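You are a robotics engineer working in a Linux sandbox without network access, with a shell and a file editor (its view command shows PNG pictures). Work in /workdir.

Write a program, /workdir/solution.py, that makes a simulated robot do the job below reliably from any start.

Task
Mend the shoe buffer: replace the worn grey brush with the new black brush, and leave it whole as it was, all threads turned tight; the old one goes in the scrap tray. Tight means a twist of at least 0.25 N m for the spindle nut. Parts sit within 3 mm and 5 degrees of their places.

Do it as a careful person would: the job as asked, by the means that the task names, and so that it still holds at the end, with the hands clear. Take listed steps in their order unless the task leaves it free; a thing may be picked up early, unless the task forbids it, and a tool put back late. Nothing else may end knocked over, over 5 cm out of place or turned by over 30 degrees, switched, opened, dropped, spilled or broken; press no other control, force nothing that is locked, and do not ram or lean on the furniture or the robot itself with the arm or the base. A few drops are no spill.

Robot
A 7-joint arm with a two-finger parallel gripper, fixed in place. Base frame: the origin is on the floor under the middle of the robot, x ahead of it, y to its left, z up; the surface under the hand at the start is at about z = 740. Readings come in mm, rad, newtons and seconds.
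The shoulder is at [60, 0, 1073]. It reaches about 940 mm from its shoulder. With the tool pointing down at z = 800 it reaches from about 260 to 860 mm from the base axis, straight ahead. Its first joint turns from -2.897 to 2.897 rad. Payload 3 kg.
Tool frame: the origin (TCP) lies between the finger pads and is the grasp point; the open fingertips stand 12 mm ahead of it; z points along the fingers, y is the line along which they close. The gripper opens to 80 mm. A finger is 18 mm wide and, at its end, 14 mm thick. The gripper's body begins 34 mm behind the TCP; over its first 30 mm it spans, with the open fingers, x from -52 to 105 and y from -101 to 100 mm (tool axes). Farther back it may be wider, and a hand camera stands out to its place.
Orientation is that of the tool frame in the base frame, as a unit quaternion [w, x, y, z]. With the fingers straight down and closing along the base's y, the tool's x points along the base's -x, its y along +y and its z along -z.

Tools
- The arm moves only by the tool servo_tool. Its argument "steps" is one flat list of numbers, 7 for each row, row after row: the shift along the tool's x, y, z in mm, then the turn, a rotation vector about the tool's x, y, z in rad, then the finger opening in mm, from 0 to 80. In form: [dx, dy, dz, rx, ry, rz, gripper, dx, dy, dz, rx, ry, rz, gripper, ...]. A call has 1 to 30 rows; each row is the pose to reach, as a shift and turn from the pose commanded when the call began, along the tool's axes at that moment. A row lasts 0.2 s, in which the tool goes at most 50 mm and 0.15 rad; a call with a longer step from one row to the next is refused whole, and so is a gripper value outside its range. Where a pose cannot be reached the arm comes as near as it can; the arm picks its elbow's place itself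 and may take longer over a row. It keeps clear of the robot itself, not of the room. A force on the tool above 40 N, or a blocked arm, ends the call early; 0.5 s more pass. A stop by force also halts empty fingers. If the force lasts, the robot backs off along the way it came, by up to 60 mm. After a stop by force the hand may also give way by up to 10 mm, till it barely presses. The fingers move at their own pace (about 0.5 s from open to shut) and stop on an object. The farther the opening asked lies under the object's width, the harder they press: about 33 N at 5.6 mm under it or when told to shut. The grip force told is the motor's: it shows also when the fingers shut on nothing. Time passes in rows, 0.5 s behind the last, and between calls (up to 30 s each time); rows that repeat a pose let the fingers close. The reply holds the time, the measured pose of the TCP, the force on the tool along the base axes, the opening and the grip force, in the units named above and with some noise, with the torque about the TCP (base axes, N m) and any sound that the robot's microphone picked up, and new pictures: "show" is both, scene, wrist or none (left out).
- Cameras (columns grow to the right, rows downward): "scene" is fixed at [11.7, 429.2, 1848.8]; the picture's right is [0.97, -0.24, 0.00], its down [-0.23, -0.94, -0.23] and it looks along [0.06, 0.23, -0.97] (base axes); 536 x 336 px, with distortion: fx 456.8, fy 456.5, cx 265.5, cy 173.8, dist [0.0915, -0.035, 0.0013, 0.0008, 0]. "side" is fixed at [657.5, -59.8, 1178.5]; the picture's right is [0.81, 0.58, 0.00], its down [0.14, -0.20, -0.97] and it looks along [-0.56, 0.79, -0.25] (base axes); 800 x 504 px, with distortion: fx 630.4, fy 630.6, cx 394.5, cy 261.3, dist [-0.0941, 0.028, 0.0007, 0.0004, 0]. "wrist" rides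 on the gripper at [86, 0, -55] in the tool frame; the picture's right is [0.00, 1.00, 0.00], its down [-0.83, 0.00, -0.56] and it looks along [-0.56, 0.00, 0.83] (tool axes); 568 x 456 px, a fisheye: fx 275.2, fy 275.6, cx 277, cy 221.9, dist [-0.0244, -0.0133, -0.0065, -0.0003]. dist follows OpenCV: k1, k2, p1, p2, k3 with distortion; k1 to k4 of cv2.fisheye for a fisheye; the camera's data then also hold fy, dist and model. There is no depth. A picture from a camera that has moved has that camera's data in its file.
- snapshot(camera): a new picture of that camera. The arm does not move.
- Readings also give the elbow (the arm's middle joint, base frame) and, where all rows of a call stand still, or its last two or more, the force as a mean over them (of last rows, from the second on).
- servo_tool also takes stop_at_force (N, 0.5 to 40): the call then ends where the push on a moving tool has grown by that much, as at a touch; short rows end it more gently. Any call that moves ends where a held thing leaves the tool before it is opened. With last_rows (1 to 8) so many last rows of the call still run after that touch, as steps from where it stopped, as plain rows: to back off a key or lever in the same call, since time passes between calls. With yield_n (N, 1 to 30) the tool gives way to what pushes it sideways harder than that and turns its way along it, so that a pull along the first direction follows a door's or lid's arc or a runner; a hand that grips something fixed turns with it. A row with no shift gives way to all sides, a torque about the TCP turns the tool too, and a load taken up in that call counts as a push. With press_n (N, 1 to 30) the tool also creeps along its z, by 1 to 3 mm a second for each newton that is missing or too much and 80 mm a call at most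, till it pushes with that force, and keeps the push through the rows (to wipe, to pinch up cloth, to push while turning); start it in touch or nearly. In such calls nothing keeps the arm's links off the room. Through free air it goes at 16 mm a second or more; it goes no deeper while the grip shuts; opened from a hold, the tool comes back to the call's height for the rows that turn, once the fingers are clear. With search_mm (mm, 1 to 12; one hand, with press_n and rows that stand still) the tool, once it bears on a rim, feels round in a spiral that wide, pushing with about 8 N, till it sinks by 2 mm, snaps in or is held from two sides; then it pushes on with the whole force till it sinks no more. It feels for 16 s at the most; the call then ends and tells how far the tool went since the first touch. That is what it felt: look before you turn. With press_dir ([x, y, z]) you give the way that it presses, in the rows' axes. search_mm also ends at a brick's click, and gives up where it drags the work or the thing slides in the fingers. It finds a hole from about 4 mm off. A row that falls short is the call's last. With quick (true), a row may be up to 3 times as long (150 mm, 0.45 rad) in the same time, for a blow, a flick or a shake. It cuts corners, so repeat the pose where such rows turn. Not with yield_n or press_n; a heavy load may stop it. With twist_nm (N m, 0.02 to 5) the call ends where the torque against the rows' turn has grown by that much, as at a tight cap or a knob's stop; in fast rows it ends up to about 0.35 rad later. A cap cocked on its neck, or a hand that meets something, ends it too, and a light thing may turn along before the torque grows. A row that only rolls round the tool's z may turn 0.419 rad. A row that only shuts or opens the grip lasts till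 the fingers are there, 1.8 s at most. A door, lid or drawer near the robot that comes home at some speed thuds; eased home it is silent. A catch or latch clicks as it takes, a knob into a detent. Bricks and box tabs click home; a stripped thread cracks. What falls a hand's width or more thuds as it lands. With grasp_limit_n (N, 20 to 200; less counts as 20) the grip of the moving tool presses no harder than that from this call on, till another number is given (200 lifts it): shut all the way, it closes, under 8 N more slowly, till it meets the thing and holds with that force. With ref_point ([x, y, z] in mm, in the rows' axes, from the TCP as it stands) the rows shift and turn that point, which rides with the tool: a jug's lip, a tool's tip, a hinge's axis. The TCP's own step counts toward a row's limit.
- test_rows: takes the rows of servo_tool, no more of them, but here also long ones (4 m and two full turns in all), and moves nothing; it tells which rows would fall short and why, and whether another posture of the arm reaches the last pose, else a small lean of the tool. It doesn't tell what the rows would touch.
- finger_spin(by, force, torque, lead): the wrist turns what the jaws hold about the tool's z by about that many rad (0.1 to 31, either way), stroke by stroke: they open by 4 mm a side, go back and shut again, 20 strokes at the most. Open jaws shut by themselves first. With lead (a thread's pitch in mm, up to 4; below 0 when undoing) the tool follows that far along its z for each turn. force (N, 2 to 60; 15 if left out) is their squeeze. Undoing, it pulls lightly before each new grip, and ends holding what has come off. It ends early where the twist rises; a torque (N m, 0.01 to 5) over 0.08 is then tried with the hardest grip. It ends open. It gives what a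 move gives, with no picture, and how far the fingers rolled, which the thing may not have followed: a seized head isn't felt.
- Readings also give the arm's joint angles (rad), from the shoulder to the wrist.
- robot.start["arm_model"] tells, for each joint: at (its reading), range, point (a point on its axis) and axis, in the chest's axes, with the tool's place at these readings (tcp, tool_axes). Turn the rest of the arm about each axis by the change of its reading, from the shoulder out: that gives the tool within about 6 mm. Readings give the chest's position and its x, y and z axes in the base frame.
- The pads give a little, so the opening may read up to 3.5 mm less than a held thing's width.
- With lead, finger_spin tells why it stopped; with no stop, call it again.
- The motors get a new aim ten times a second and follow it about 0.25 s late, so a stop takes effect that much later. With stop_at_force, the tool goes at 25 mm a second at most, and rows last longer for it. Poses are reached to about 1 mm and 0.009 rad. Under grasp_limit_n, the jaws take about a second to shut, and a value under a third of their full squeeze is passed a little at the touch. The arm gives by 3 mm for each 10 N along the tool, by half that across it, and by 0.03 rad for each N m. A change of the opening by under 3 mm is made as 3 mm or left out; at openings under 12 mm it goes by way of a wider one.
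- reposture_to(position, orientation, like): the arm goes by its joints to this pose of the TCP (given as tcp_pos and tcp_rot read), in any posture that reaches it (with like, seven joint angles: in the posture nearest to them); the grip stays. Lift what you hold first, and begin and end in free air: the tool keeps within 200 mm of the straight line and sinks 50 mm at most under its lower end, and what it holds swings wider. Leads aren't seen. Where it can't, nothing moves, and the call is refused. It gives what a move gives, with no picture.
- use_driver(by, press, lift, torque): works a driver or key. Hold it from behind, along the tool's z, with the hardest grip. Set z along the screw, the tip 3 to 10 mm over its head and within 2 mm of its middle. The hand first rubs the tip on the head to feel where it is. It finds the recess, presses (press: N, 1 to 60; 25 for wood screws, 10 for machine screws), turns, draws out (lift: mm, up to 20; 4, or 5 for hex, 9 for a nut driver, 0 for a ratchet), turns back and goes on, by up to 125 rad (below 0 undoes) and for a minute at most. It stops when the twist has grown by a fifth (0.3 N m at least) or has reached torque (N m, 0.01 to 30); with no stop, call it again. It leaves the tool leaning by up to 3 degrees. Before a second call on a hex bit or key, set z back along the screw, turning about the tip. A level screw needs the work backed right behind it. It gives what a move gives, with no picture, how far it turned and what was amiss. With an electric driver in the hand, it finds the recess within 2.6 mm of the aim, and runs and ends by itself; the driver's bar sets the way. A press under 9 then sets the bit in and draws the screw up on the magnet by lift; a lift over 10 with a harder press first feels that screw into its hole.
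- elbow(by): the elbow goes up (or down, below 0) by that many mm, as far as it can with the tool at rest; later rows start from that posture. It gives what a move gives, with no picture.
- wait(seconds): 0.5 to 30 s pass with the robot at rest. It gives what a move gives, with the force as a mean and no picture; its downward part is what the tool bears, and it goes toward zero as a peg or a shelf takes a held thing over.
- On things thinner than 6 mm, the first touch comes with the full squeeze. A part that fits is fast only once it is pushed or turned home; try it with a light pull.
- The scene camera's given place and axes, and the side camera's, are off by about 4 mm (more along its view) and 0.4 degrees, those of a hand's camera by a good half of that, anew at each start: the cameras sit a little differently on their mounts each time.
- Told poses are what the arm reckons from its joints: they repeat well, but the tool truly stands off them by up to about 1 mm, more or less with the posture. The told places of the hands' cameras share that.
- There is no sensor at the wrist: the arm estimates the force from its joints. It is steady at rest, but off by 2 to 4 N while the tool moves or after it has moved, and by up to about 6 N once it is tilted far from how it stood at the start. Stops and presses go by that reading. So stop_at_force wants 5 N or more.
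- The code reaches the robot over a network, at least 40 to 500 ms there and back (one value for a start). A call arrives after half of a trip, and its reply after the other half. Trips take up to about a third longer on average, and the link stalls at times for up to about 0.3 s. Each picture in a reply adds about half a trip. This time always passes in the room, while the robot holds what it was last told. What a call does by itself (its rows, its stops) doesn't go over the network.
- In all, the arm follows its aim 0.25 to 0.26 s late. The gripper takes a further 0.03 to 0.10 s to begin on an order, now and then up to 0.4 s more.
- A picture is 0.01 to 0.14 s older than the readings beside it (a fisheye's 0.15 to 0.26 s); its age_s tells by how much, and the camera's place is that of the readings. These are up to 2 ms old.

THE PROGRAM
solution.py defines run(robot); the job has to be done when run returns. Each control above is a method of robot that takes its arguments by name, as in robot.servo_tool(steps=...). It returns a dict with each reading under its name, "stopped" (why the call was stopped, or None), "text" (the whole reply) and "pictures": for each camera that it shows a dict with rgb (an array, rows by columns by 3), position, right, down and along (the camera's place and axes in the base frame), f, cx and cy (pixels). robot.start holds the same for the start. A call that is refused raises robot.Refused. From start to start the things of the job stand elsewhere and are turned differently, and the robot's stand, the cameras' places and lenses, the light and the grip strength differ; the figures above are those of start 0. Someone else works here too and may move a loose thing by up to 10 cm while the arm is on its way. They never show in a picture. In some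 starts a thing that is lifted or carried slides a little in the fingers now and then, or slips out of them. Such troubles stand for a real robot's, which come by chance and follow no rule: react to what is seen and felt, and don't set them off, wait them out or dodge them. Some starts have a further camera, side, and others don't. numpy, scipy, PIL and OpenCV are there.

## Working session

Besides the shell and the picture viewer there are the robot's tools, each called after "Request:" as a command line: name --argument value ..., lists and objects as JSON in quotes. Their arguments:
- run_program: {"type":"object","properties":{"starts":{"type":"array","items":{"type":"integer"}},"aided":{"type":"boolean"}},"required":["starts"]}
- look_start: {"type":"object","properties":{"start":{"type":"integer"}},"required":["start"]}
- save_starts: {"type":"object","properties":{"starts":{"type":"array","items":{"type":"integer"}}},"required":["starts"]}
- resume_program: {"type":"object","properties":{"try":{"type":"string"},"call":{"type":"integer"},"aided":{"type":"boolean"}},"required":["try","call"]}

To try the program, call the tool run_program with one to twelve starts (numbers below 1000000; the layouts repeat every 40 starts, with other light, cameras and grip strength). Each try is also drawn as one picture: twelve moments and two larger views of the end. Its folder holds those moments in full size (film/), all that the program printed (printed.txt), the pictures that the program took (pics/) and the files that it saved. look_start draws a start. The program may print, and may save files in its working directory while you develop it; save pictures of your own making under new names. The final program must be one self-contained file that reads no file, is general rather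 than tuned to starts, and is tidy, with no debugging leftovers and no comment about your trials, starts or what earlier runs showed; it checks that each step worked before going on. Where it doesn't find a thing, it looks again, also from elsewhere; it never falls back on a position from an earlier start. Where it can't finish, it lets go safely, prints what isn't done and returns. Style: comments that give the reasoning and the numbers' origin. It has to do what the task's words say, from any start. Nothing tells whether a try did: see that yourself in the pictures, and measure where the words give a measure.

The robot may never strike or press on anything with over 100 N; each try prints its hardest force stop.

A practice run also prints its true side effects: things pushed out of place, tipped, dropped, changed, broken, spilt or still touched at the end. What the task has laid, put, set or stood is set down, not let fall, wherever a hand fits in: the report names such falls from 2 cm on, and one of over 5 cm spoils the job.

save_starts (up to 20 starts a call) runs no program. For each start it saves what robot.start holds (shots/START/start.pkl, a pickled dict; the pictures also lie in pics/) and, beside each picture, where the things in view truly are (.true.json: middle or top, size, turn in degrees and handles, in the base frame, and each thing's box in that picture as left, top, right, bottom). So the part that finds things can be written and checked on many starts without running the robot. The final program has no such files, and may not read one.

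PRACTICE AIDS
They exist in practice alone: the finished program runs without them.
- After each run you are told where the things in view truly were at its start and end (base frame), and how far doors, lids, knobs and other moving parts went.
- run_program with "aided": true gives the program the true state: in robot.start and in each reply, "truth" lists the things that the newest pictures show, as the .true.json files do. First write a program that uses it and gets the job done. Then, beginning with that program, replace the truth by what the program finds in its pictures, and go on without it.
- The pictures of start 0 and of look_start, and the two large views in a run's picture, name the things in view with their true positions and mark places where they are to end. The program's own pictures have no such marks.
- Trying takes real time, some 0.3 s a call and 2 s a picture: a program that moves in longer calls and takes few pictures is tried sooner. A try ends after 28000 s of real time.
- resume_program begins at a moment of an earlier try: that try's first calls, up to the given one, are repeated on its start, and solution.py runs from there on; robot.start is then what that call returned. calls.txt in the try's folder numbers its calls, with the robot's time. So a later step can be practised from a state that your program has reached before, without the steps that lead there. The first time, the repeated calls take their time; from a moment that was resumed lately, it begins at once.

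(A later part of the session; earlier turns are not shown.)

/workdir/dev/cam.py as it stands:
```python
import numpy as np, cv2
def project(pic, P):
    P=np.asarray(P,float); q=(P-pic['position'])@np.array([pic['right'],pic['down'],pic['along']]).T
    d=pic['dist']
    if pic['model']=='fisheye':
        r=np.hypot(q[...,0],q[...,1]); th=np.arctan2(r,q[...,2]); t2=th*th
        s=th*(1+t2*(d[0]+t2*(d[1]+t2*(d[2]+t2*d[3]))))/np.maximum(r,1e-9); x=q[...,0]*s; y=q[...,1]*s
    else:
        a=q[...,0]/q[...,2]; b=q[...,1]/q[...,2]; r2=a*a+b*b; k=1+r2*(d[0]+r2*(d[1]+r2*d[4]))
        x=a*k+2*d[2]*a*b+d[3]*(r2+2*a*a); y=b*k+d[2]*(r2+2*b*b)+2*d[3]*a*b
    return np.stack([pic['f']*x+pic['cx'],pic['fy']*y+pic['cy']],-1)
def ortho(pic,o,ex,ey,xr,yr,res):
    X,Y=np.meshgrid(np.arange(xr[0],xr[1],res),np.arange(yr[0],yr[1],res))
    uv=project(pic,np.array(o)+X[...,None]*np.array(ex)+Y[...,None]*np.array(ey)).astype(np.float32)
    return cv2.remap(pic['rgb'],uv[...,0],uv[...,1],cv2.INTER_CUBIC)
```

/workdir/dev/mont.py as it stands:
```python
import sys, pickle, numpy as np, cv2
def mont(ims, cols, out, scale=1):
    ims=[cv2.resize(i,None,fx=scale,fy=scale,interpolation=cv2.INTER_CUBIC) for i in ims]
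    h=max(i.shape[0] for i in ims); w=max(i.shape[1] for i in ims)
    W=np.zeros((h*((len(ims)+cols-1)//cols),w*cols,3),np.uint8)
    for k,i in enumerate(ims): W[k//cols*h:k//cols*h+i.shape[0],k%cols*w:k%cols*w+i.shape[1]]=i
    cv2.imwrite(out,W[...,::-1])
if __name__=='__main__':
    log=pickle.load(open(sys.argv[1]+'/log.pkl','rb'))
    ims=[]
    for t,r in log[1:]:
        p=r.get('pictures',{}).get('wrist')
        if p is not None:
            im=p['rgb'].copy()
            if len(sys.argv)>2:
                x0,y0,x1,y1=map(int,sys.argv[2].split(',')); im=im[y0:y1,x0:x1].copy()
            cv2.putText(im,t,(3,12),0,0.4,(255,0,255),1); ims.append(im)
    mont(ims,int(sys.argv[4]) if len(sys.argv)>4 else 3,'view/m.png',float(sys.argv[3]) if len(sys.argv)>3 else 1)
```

View /workdir/view/m.png

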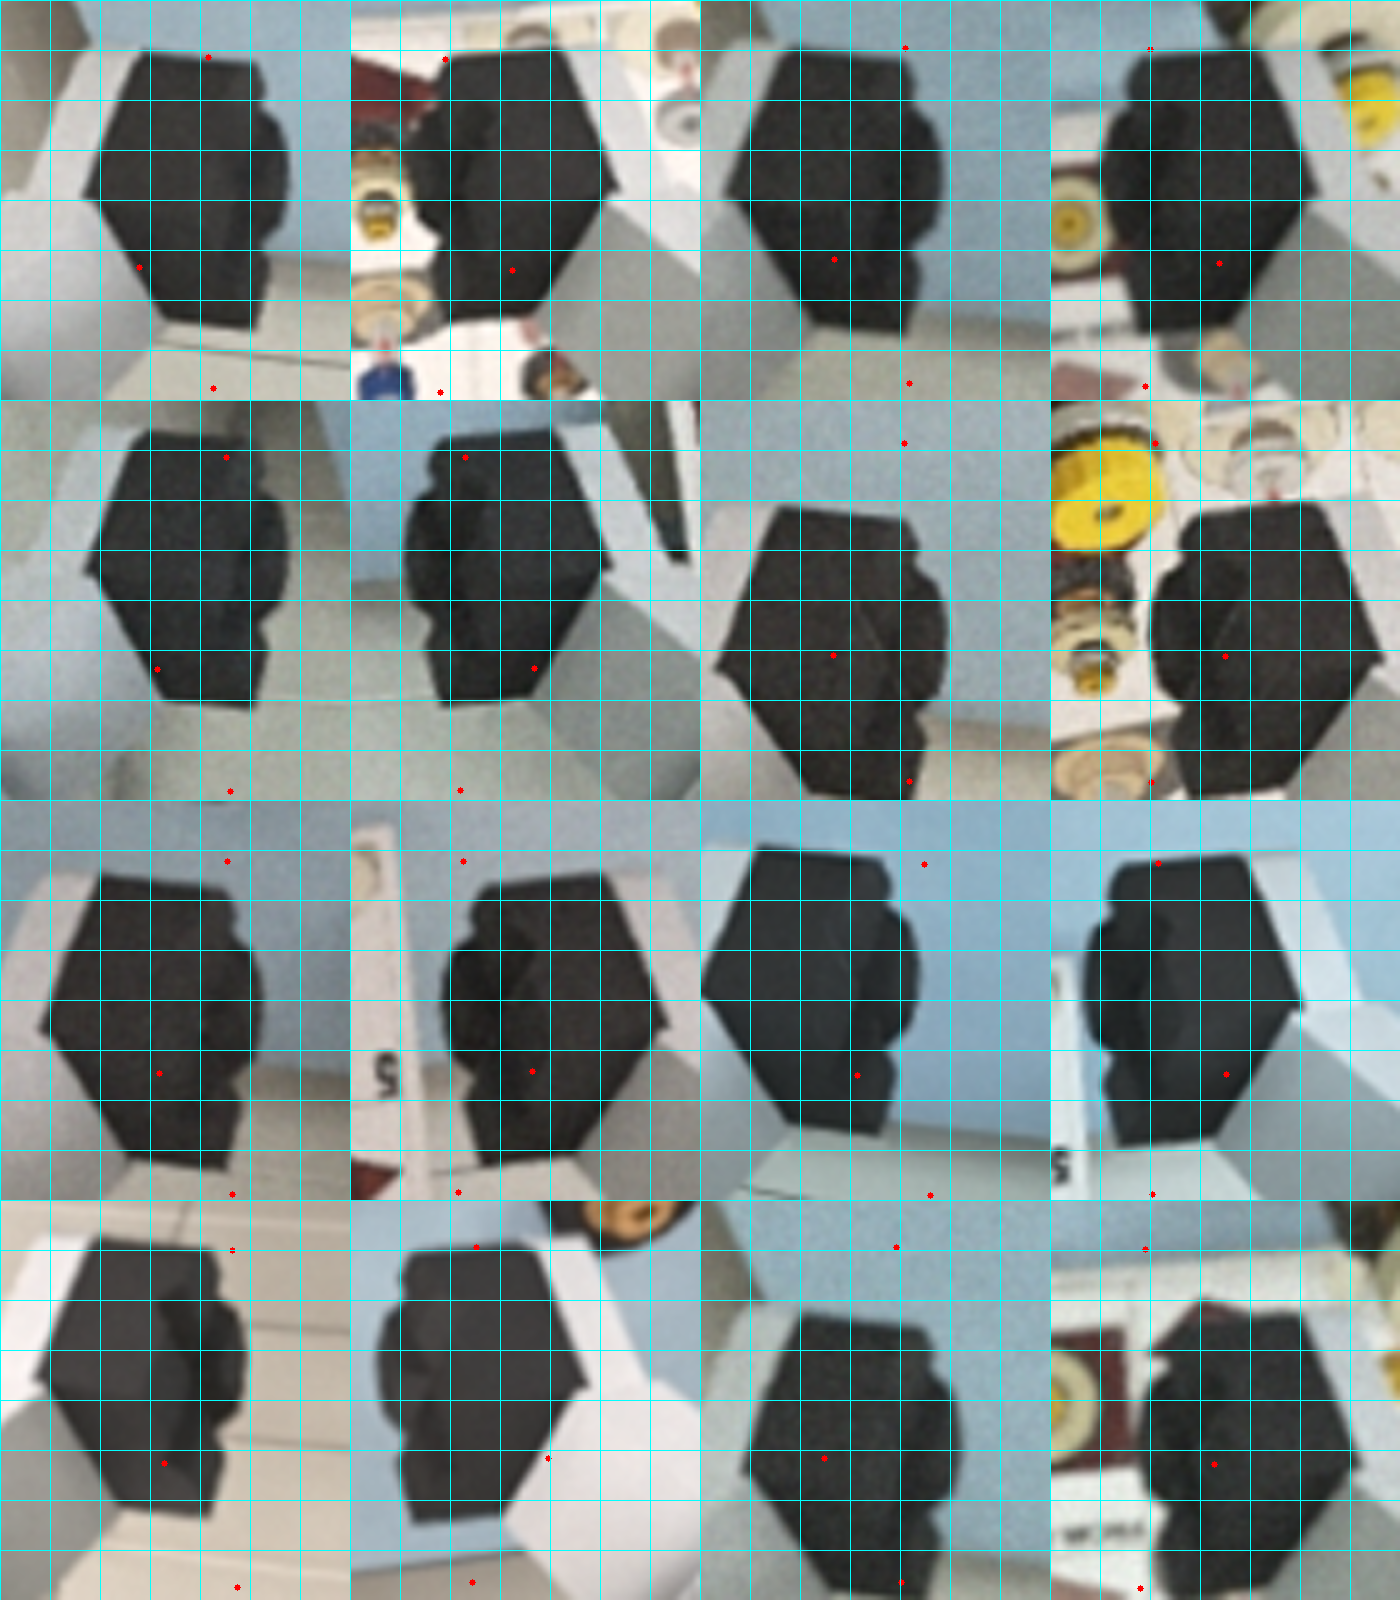

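```bash
cd /workdir; cat > dev/look1.py <<'EOF'
import pickle,sys,cv2,numpy as np
sys.path.insert(0,'dev')
from mont import mont
from cam import *
from scipy.optimize import least_squares
from scipy.spatial.transform import Rotation as Ro
np.set_printoptions(precision=2,suppress=True,linewidth=200)
def L(run): return pickle.load(open(f'runs/{run}_start1/log.pkl','rb'))
def get(run,tag,k=0): return [r for t,r in L(run) if t==tag and 'wrist' in r.get('pictures',{})][k]['pictures']['wrist']
def fix(p,c):
    M=np.array([p['right'],p['down'],p['along']]); q=dict(p); q['position']=p['position']+c[:3]@M
    q['right'],q['down'],q['along']=Ro.from_rotvec(c[3:6]).as_matrix()@M
    return q
def holepx(p,P,r):
    im=ortho(p,P,(1,0,0),(0,1,0),(-r,r),(-r,r),0.1)
    return im
if __name__=='__main__':
    print([ (t,list(r)) for t,r in L('003') if t=='after spin'][0])
    ims=[]
    for t in ('over','over2','over3','at','after spin'):
        im=holepx(get('003',t),(640,230,914),25)
        cv2.circle(im,(250,250),190,(255,0,0)); cv2.circle(im,(250,250),45,(255,0,0)); ims.append(im)
    im=holepx(get('006','off nut'),(469.5,330.7,758),25); cv2.circle(im,(250,250),190,(255,0,0)); cv2.circle(im,(250,250),45,(255,0,0)); ims.append(im)
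    for run,t,P,R in (('006','off plate',(471,241,750),23),('006','off disc',(520,431,770),18),('008','off',(689,441,756),16),('008','open',(689,441,756),16),('008','lift brush',(640,231,966),18)):
        im=holepx(get(run,t,-1),P,25); cv2.circle(im,(250,250),R*10,(255,0,0)); cv2.rectangle(im,(185,185),(315,315),(255,0,0)); ims.append(im)
    mont(ims,4,'view/m.png',0.9)
EOF
python3 dev/look1.py
```

```text
('after spin', ['stopped', 'text', 'clock', 'tcp_pos', 'tcp_rot', 'contact_force', 'mean force', 'moment', 'gripper_width', 'gripper_force', 'joint angles', 'elbow', 'chest position', 'chest axes', 'fingers rolled', 'strokes', 'truth', 'pictures', 'taken'])
```

View /workdir/view/m.png

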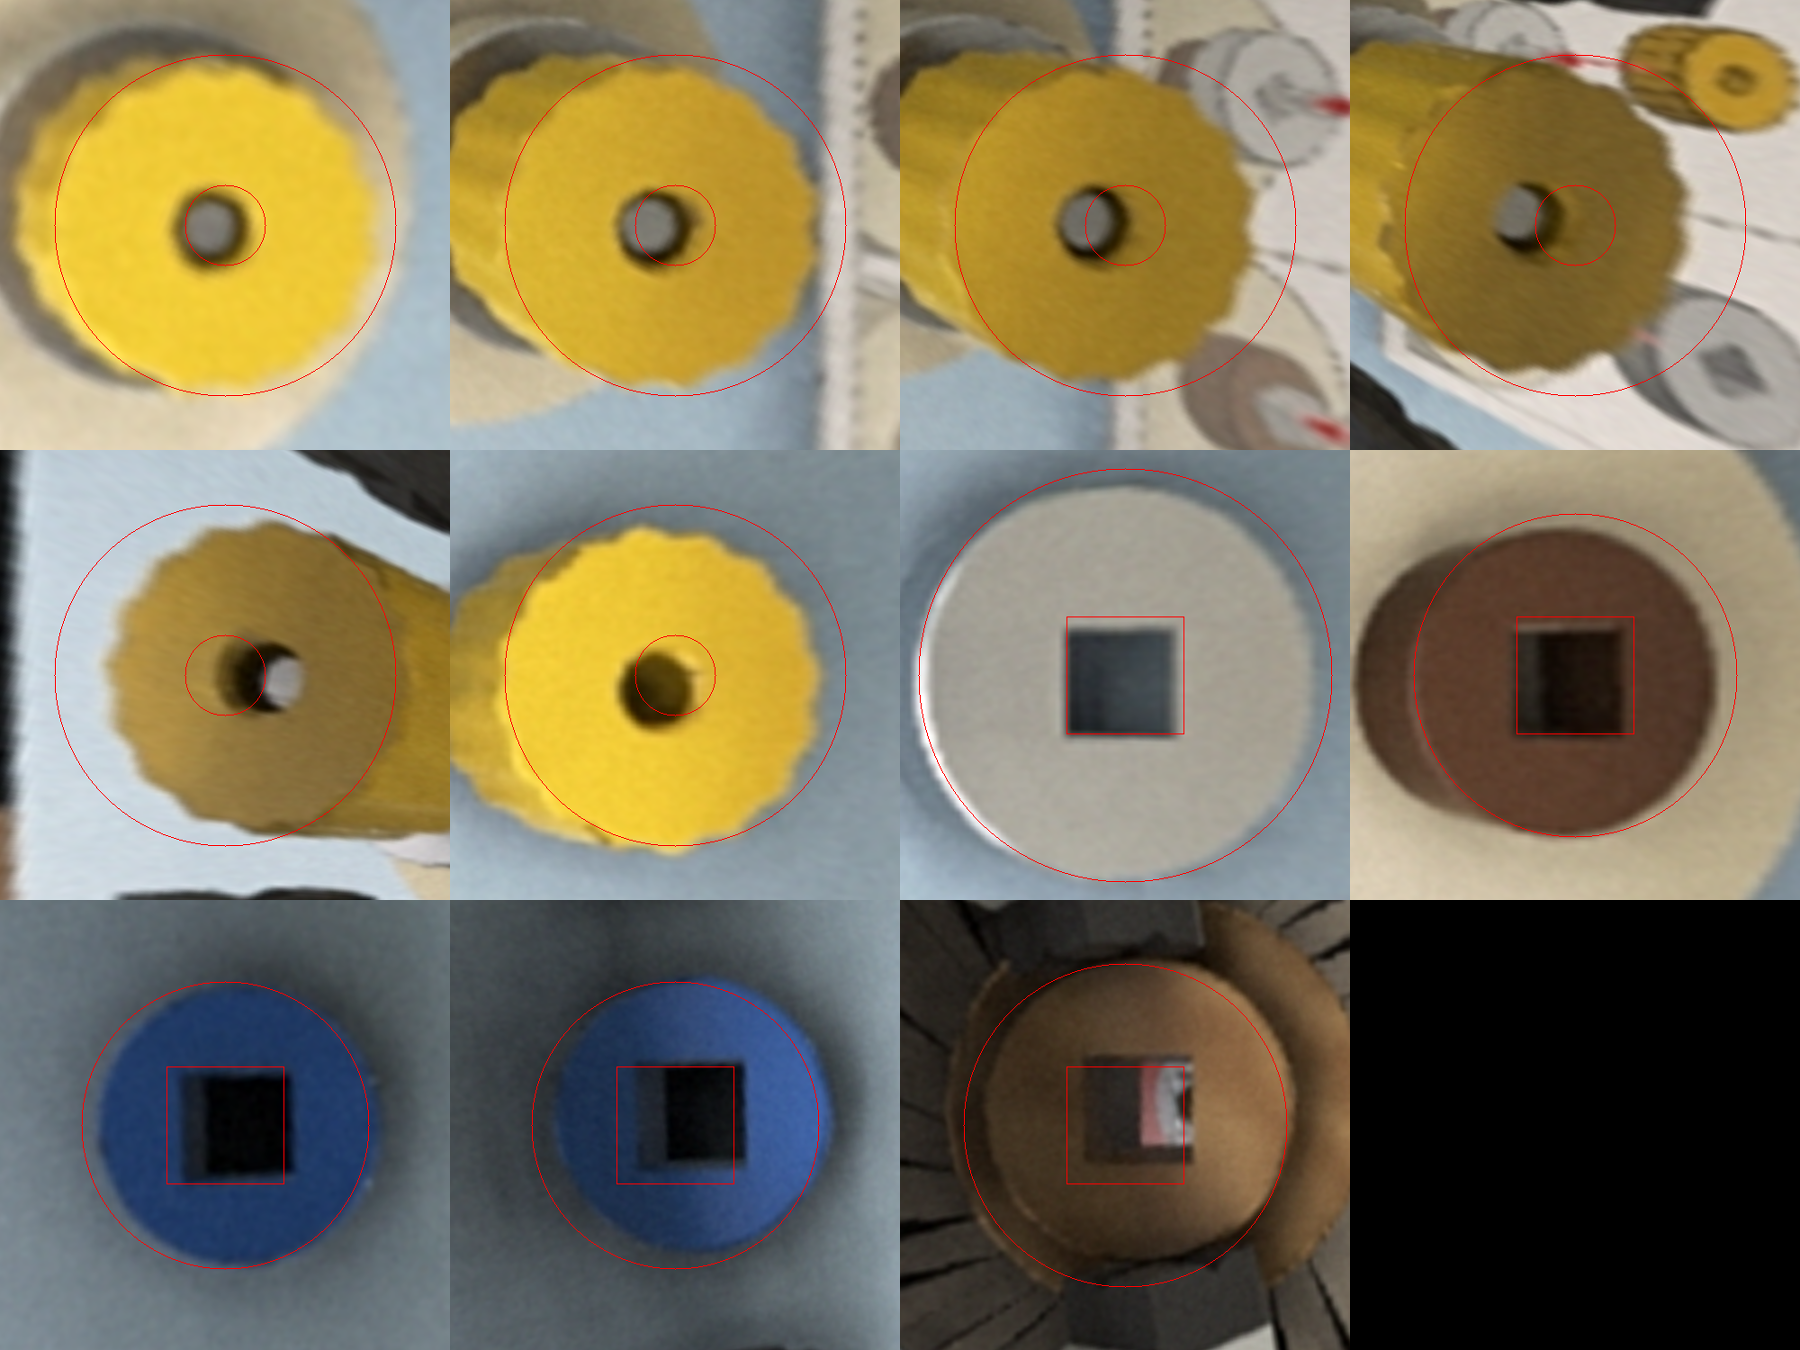

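```bash
cd /workdir; cat > dev/data.py <<'EOF'
import pickle, json, glob, numpy as np
def start(i):
    s=pickle.load(open(f'/workdir/shots/{i}/start.pkl','rb')); th={}
    for f in glob.glob(f'/workdir/shots/{i}/pics/*.true.json'):
        for t in json.load(open(f))['things']: th[t['name']]=t
    return s,th
EOF
python3 - <<'EOF'
import sys,cv2,numpy as np
sys.path.insert(0,'dev')
from cam import *; from data import *; from mont import mont
np.set_printoptions(precision=2,suppress=True,linewidth=200)
def ring(p,c,z,r):
    a=np.linspace(0,6.28,40); uv=project(p,np.c_[c[0]+r*np.cos(a),c[1]+r*np.sin(a),a*0+z]).round().astype(int)
    return np.median(p['rgb'][uv[:,1].clip(0,335),uv[:,0].clip(0,535)],0)
def f(c): c=np.log(c+8.); return np.array([c[1],c[0]-c[1],c[2]-c[1]])
D={}; ims=[]
for i in range(40):
    s,th=start(i); p=s['pictures']['scene']; n=th['spindle nut']['centre']; b=th['black brush']['centre']; t=th['scrap']['top']
    T=np.median(p['rgb'].reshape(-1,3),0); T2=ring(p,n,740,130)
    D.setdefault('table abs',[]).append(f(T2)); D.setdefault('median',[]).append(f(T)-f(T2))
    for k,c in dict(nut=ring(p,n,914,10),cream=ring(p,n,872,33),hub=ring(p,b,778,14),black=ring(p,b,764,39),tray=ring(p,t,744,30)).items(): D.setdefault(k,[]).append(f(c)-f(T2))
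    y=np.radians(th['spindle nut']['yaw']); ex=np.array([np.cos(y),np.sin(y),0]); ey=np.array([np.sin(y),-np.cos(y),0])
    ims.append(ortho(p,(n[0],n[1],740),ex,ey,(-450,450),(-500,300),3.6))
for k,v in D.items():
    v=np.array(v); print(k,'min',v.min(0),'5%',np.percentile(v,5,0),'med',np.median(v,0),'95%',np.percentile(v,95,0),'max',v.max(0))
mont(ims,8,'view/m.png')
EOF
```

```text
table abs min [ 5.07 -0.18  0.01] 5% [ 5.13 -0.16  0.02] med [ 5.26 -0.11  0.06] 95% [ 5.36 -0.07  0.1 ] max [ 5.49 -0.02  0.11]
median min [-0.08 -0.02 -0.06] 5% [-0.06 -0.01 -0.05] med [-0.02  0.02 -0.01] 95% [0.03 0.07 0.  ] max [0.04 0.08 0.01]
nut min [-0.07  0.1  -1.29] 5% [ 0.01  0.18 -1.28] med [ 0.06  0.22 -1.14] 95% [ 0.1   0.26 -0.99] max [ 0.11  0.27 -0.46]
cream min [-0.12  0.1  -0.34] 5% [-0.01  0.12 -0.31] med [ 0.05  0.15 -0.2 ] 95% [ 0.1   0.18 -0.17] max [ 0.1   0.19 -0.13]
hub min [-1.26  0.16 -0.5 ] 5% [-0.68  0.32 -0.49] med [-0.44  0.36 -0.44] 95% [-0.29  0.4  -0.38] max [-0.26  0.41 -0.1 ]
black min [-1.43  0.08 -0.44] 5% [-1.38  0.09 -0.13] med [-1.32  0.13 -0.07] 95% [-1.26  0.16 -0.04] max [-0.51  0.16 -0.03]
tray min [-0.35 -0.67 -0.64] 5% [-0.31 -0.61 -0.63] med [-0.25 -0.55 -0.59] 95% [-0.19 -0.49 -0.55] max [-0.17 -0.46 -0.5 ]
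```

View /workdir/view/m.png

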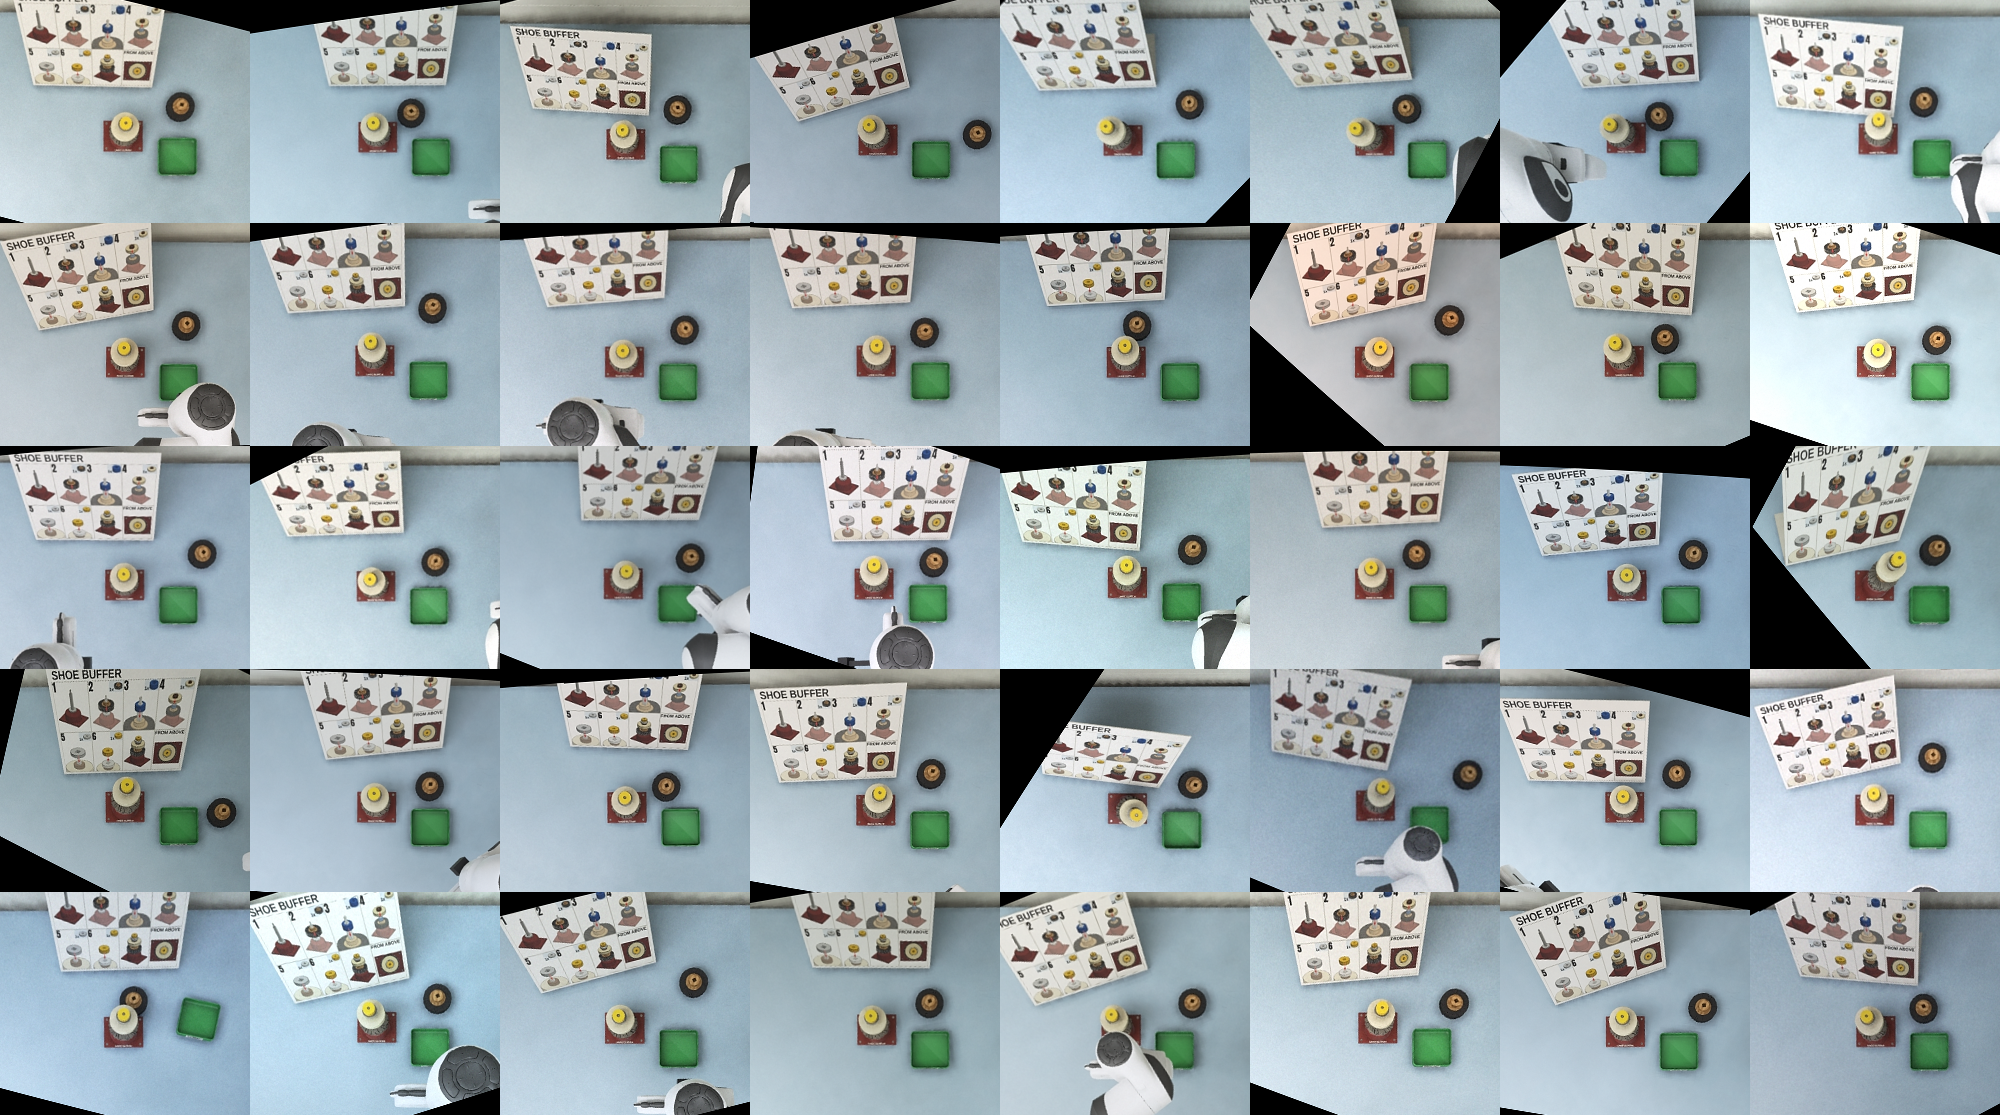

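```bash
cd /workdir; ls; ls dev runs; cat dev/lib0.py; cat dev/cam.py dev/mont.py dev/data.py dev/ik.py dev/look1.py
```

```text
dev
pics
runs
shots
solution.py
start0
view
dev:
cam.py
data.py
e1.py
e2.py
e3.py
e4.py
e5.py
e6.py
e7.py
e8.py
ik.py
lib0.py
look1.py
mont.py

runs:
003_start1
004_start1
005_start1
006_start1
007_start1
008_start1
009_start1
010_start1
011_start1
import pickle
import numpy as np
import cv2
from scipy.spatial.transform import Rotation as Ro
np.set_printoptions(precision=2, suppress=True, linewidth=200)

def wrap(a, period=2*np.pi):
    return (a + period/2) % period - period/2

def down(yaw, lean=(0, 0)):
    c, s = np.cos(yaw), np.sin(yaw)
    return Ro.from_rotvec([lean[1], -lean[0], 0]).as_matrix() @ np.array([[-c, -s, 0], [-s, c, 0], [0, 0, -1.0]])

class Arm:
    def __init__(s, robot):
        s.robot = robot; s.log = []; s.grip = robot.start['gripper_width']; s.take(robot.start, 'start')
    def take(s, r, tag=''):
        s.r = r; s.p = np.array(r['tcp_pos']); q = r['tcp_rot']
        s.R = Ro.from_quat([*q[1:], q[0]]).as_matrix()
        z = s.R[:, 2]; h = np.hypot(z[0], z[1])
        s.lean = z[:2] / max(h, 1e-9) * np.arctan2(h, -z[2])
        F = Ro.from_rotvec([s.lean[1], -s.lean[0], 0]).as_matrix().T @ s.R
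        guess = np.arctan2(s.p[1], s.p[0]-60) - r['joint angles'][6]
        s.yaw = guess + wrap(np.arctan2(-F[1, 0], -F[0, 0]) - guess)
        s.log.append((tag, r))
        return r
    def say(s, tag):
        r = s.r
        print(tag, 't', r['clock'], 'p', s.p, 'yaw %.1f' % np.degrees(s.yaw), 'z', (s.lean*1000).round(), 'F', r['contact_force'], 'M', r['moment'], 'w', r['gripper_width'], r['gripper_force'], (r['stopped'] or '')[:40])
    def move(s, p=None, yaw=None, lean=(0, 0), grip=None, step=40., turn=0.14, hold=1, tag='', **kw):
        p = s.p if p is None else np.array(p, float); yaw = s.yaw if yaw is None else yaw; lean = np.array(lean, float)
        if grip is not None: s.grip = grip
        while True:
            n = int(max(1, np.ceil(np.linalg.norm(p-s.p)/step), np.ceil(np.hypot(yaw-s.yaw, np.linalg.norm(lean-s.lean))/turn)))
            m = min(n, 30-hold, int(3/turn))
            rows = []
            for k in range(1, m+1):
                f = k/n
                R = down(s.yaw+f*(yaw-s.yaw), s.lean+f*(lean-s.lean))
                rows.append([*(s.R.T@(p-s.p)*f), *Ro.from_matrix(s.R.T@R).as_rotvec(), s.grip])
            rows += [rows[-1]]*hold
            s.take(s.robot.servo_tool(steps=[float(v) for r in rows for v in r], **kw), tag)
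            if 'out of reach' in s.r['text']: print(s.r['text']); raise RuntimeError('short')
            if m == n or s.r['stopped']: break
        if tag: s.say(tag)
        return s.r
    def fingers(s, grip, n=4, tag='', **kw):
        s.grip = grip
        s.take(s.robot.servo_tool(steps=[0, 0, 0, 0, 0, 0, grip]*n, **kw), tag)
        if tag: s.say(tag)
    def snap(s, tag, cam='wrist'):
        r = s.robot.snapshot(camera=cam)
        s.log.append((tag, dict(s.r, **r)))
        return r
    def save(s):
        pickle.dump(s.log, open('log.pkl', 'wb'))

def tr(a, name):
    print('   truth', [(t['centre'], t['yaw'], t['tilt']) for t in a.log[-1][1].get('truth', []) if name in t['name'] and 'centre' in t])
import numpy as np, cv2
def project(pic, P):
    P=np.asarray(P,float); q=(P-pic['position'])@np.array([pic['right'],pic['down'],pic['along']]).T
    d=pic['dist']
    if pic['model']=='fisheye':
        r=np.hypot(q[...,0],q[...,1]); th=np.arctan2(r,q[...,2]); t2=th*th
        s=th*(1+t2*(d[0]+t2*(d[1]+t2*(d[2]+t2*d[3]))))/np.maximum(r,1e-9); x=q[...,0]*s; y=q[...,1]*s
    else:
        a=q[...,0]/q[...,2]; b=q[...,1]/q[...,2]; r2=a*a+b*b; k=1+r2*(d[0]+r2*(d[1]+r2*d[4]))
        x=a*k+2*d[2]*a*b+d[3]*(r2+2*a*a); y=b*k+d[2]*(r2+2*b*b)+2*d[3]*a*b
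    return np.stack([pic['f']*x+pic['cx'],pic['fy']*y+pic['cy']],-1)
def ortho(pic,o,ex,ey,xr,yr,res):
    X,Y=np.meshgrid(np.arange(xr[0],xr[1],res),np.arange(yr[0],yr[1],res))
    uv=project(pic,np.array(o)+X[...,None]*np.array(ex)+Y[...,None]*np.array(ey)).astype(np.float32)
    return cv2.remap(pic['rgb'],uv[...,0],uv[...,1],cv2.INTER_CUBIC)
import sys, pickle, numpy as np, cv2
def mont(ims, cols, out, scale=1):
    ims=[cv2.resize(i,None,fx=scale,fy=scale,interpolation=cv2.INTER_CUBIC) for i in ims]
    h=max(i.shape[0] for i in ims); w=max(i.shape[1] for i in ims)
    W=np.zeros((h*((len(ims)+cols-1)//cols),w*cols,3),np.uint8)
    for k,i in enumerate(ims): W[k//cols*h:k//cols*h+i.shape[0],k%cols*w:k%cols*w+i.shape[1]]=i
    cv2.imwrite(out,W[...,::-1])
if __name__=='__main__':
    log=pickle.load(open(sys.argv[1]+'/log.pkl','rb'))
    ims=[]
    for t,r in log[1:]:
        p=r.get('pictures',{}).get('wrist')
        if p is not None:
            im=p['rgb'].copy()
            if len(sys.argv)>2:
                x0,y0,x1,y1=map(int,sys.argv[2].split(',')); im=im[y0:y1,x0:x1].copy()
            cv2.putText(im,t,(3,12),0,0.4,(255,0,255),1); ims.append(im)
    mont(ims,int(sys.argv[4]) if len(sys.argv)>4 else 3,'view/m.png',float(sys.argv[3]) if len(sys.argv)>3 else 1)
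import pickle, json, glob, numpy as np
def start(i):
    s=pickle.load(open(f'/workdir/shots/{i}/start.pkl','rb')); th={}
    for f in glob.glob(f'/workdir/shots/{i}/pics/*.true.json'):
        for t in json.load(open(f))['things']: th[t['name']]=t
    return s,th
import numpy as np, pickle, json, glob
from scipy.spatial.transform import Rotation as Ro
from scipy.optimize import least_squares
def rot(a,t):
    K=np.array([[0,-a[2],a[1]],[a[2],0,-a[0]],[-a[1],a[0],0]]); return np.eye(3)+np.sin(t)*K+(1-np.cos(t))*K@K
class Kin:
    def __init__(s,start):
        m=start['arm_model']; s.c=np.array(start['chest position']); s.at=np.array(m['at']); s.rng=np.array(m['range'])
        s.pt=np.array(m['point'])+s.c; s.ax=np.array(m['axis']); s.ax/=np.linalg.norm(s.ax,axis=1)[:,None]
        s.tcp=np.array(m['tcp'])+s.c; s.R0=np.array(m['tool_axes']).T
    def fk(s,q):
        R=np.eye(3); t=np.zeros(3); P=[];A=[]
        for i in range(7):
            P.append(R@s.pt[i]+t); A.append(R@s.ax[i])
            Ri=rot(s.ax[i],q[i]-s.at[i]); t=t+R@(s.pt[i]-Ri@s.pt[i]); R=R@Ri
        return R@s.tcp+t,R@s.R0,np.array(P),np.array(A)
    def ik(s,p,R,q0,margin=0.05,it=60):
        q=np.array(q0,float); lo=s.rng[:,0]+margin; hi=s.rng[:,1]-margin
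        for k in range(it):
            t,Q,P,A=s.fk(q); e=np.r_[(p-t)/300,Ro.from_matrix(R@Q.T).as_rotvec()]
            if np.abs(e).max()<1e-3: return q,True
            J=np.c_[np.cross(A,t-P)/300,A].T
            for _ in range(3):
                d=J.T@np.linalg.solve(J@J.T+1e-3*np.eye(6),e)
                b=((q<=lo+1e-9)&(d<0))|((q>=hi-1e-9)&(d>0))
                if not b.any(): break
                J[:,b]=0
            q=np.clip(q+d*min(1,0.4/np.abs(d).max()),lo,hi)
        return q,False
def tilted(az,th):
    z=np.array([np.cos(az)*np.sin(th),np.sin(az)*np.sin(th),-np.cos(th)]); x=np.array([np.cos(az)*np.cos(th),np.sin(az)*np.cos(th),np.sin(th)])
    return np.c_[x,np.cross(z,x),z]
if __name__=='__main__':
    np.set_printoptions(precision=2,suppress=True,linewidth=200)
    K=Kin(pickle.load(open('shots/1/start.pkl','rb')))
    for z in (756,780,842,960):
      print('z',z, 'azimuth offsets -90..90 step 15')
      for r in (450,500,550,600,650,700,750,800,850,880):
        row=''
        for d in range(-90,91,15):
            q=np.array([0,.7,0,1.7,0,0.,-np.pi]); 
            ok=False
            for dd in np.linspace(0,d,5):
                q,ok=K.ik(np.array([60+r,0,z]),tilted(np.radians(dd),np.radians(48)),q)
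            P=K.fk(q)[2]
            row+=(' %4d'%(P[3][2]-740) if ok else '    .')
            if d==0: q0=q
        print(r,row,q0)
import pickle,sys,cv2,numpy as np
sys.path.insert(0,'dev')
from mont import mont
from cam import *
from scipy.optimize import least_squares
from scipy.spatial.transform import Rotation as Ro
np.set_printoptions(precision=2,suppress=True,linewidth=200)
def L(run): return pickle.load(open(f'runs/{run}_start1/log.pkl','rb'))
def get(run,tag,k=0): return [r for t,r in L(run) if t==tag and 'wrist' in r.get('pictures',{})][k]['pictures']['wrist']
def fix(p,c):
    M=np.array([p['right'],p['down'],p['along']]); q=dict(p); q['position']=p['position']+c[:3]@M
    q['right'],q['down'],q['along']=Ro.from_rotvec(c[3:6]).as_matrix()@M
    return q
def holepx(p,P,r):
    im=ortho(p,P,(1,0,0),(0,1,0),(-r,r),(-r,r),0.1)
    return im
if __name__=='__main__':
    print([ (t,list(r)) for t,r in L('003') if t=='after spin'][0])
    ims=[]
    for t in ('over','over2','over3','at','after spin'):
        im=holepx(get('003',t),(640,230,914),25)
        cv2.circle(im,(250,250),190,(255,0,0)); cv2.circle(im,(250,250),45,(255,0,0)); ims.append(im)
    im=holepx(get('006','off nut'),(469.5,330.7,758),25); cv2.circle(im,(250,250),190,(255,0,0)); cv2.circle(im,(250,250),45,(255,0,0)); ims.append(im)
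    for run,t,P,R in (('006','off plate',(471,241,750),23),('006','off disc',(520,431,770),18),('008','off',(689,441,756),16),('008','open',(689,441,756),16),('008','lift brush',(640,231,966),18)):
        im=holepx(get(run,t,-1),P,25); cv2.circle(im,(250,250),R*10,(255,0,0)); cv2.rectangle(im,(185,185),(315,315),(255,0,0)); ims.append(im)
    mont(ims,4,'view/m.png',0.9)
```

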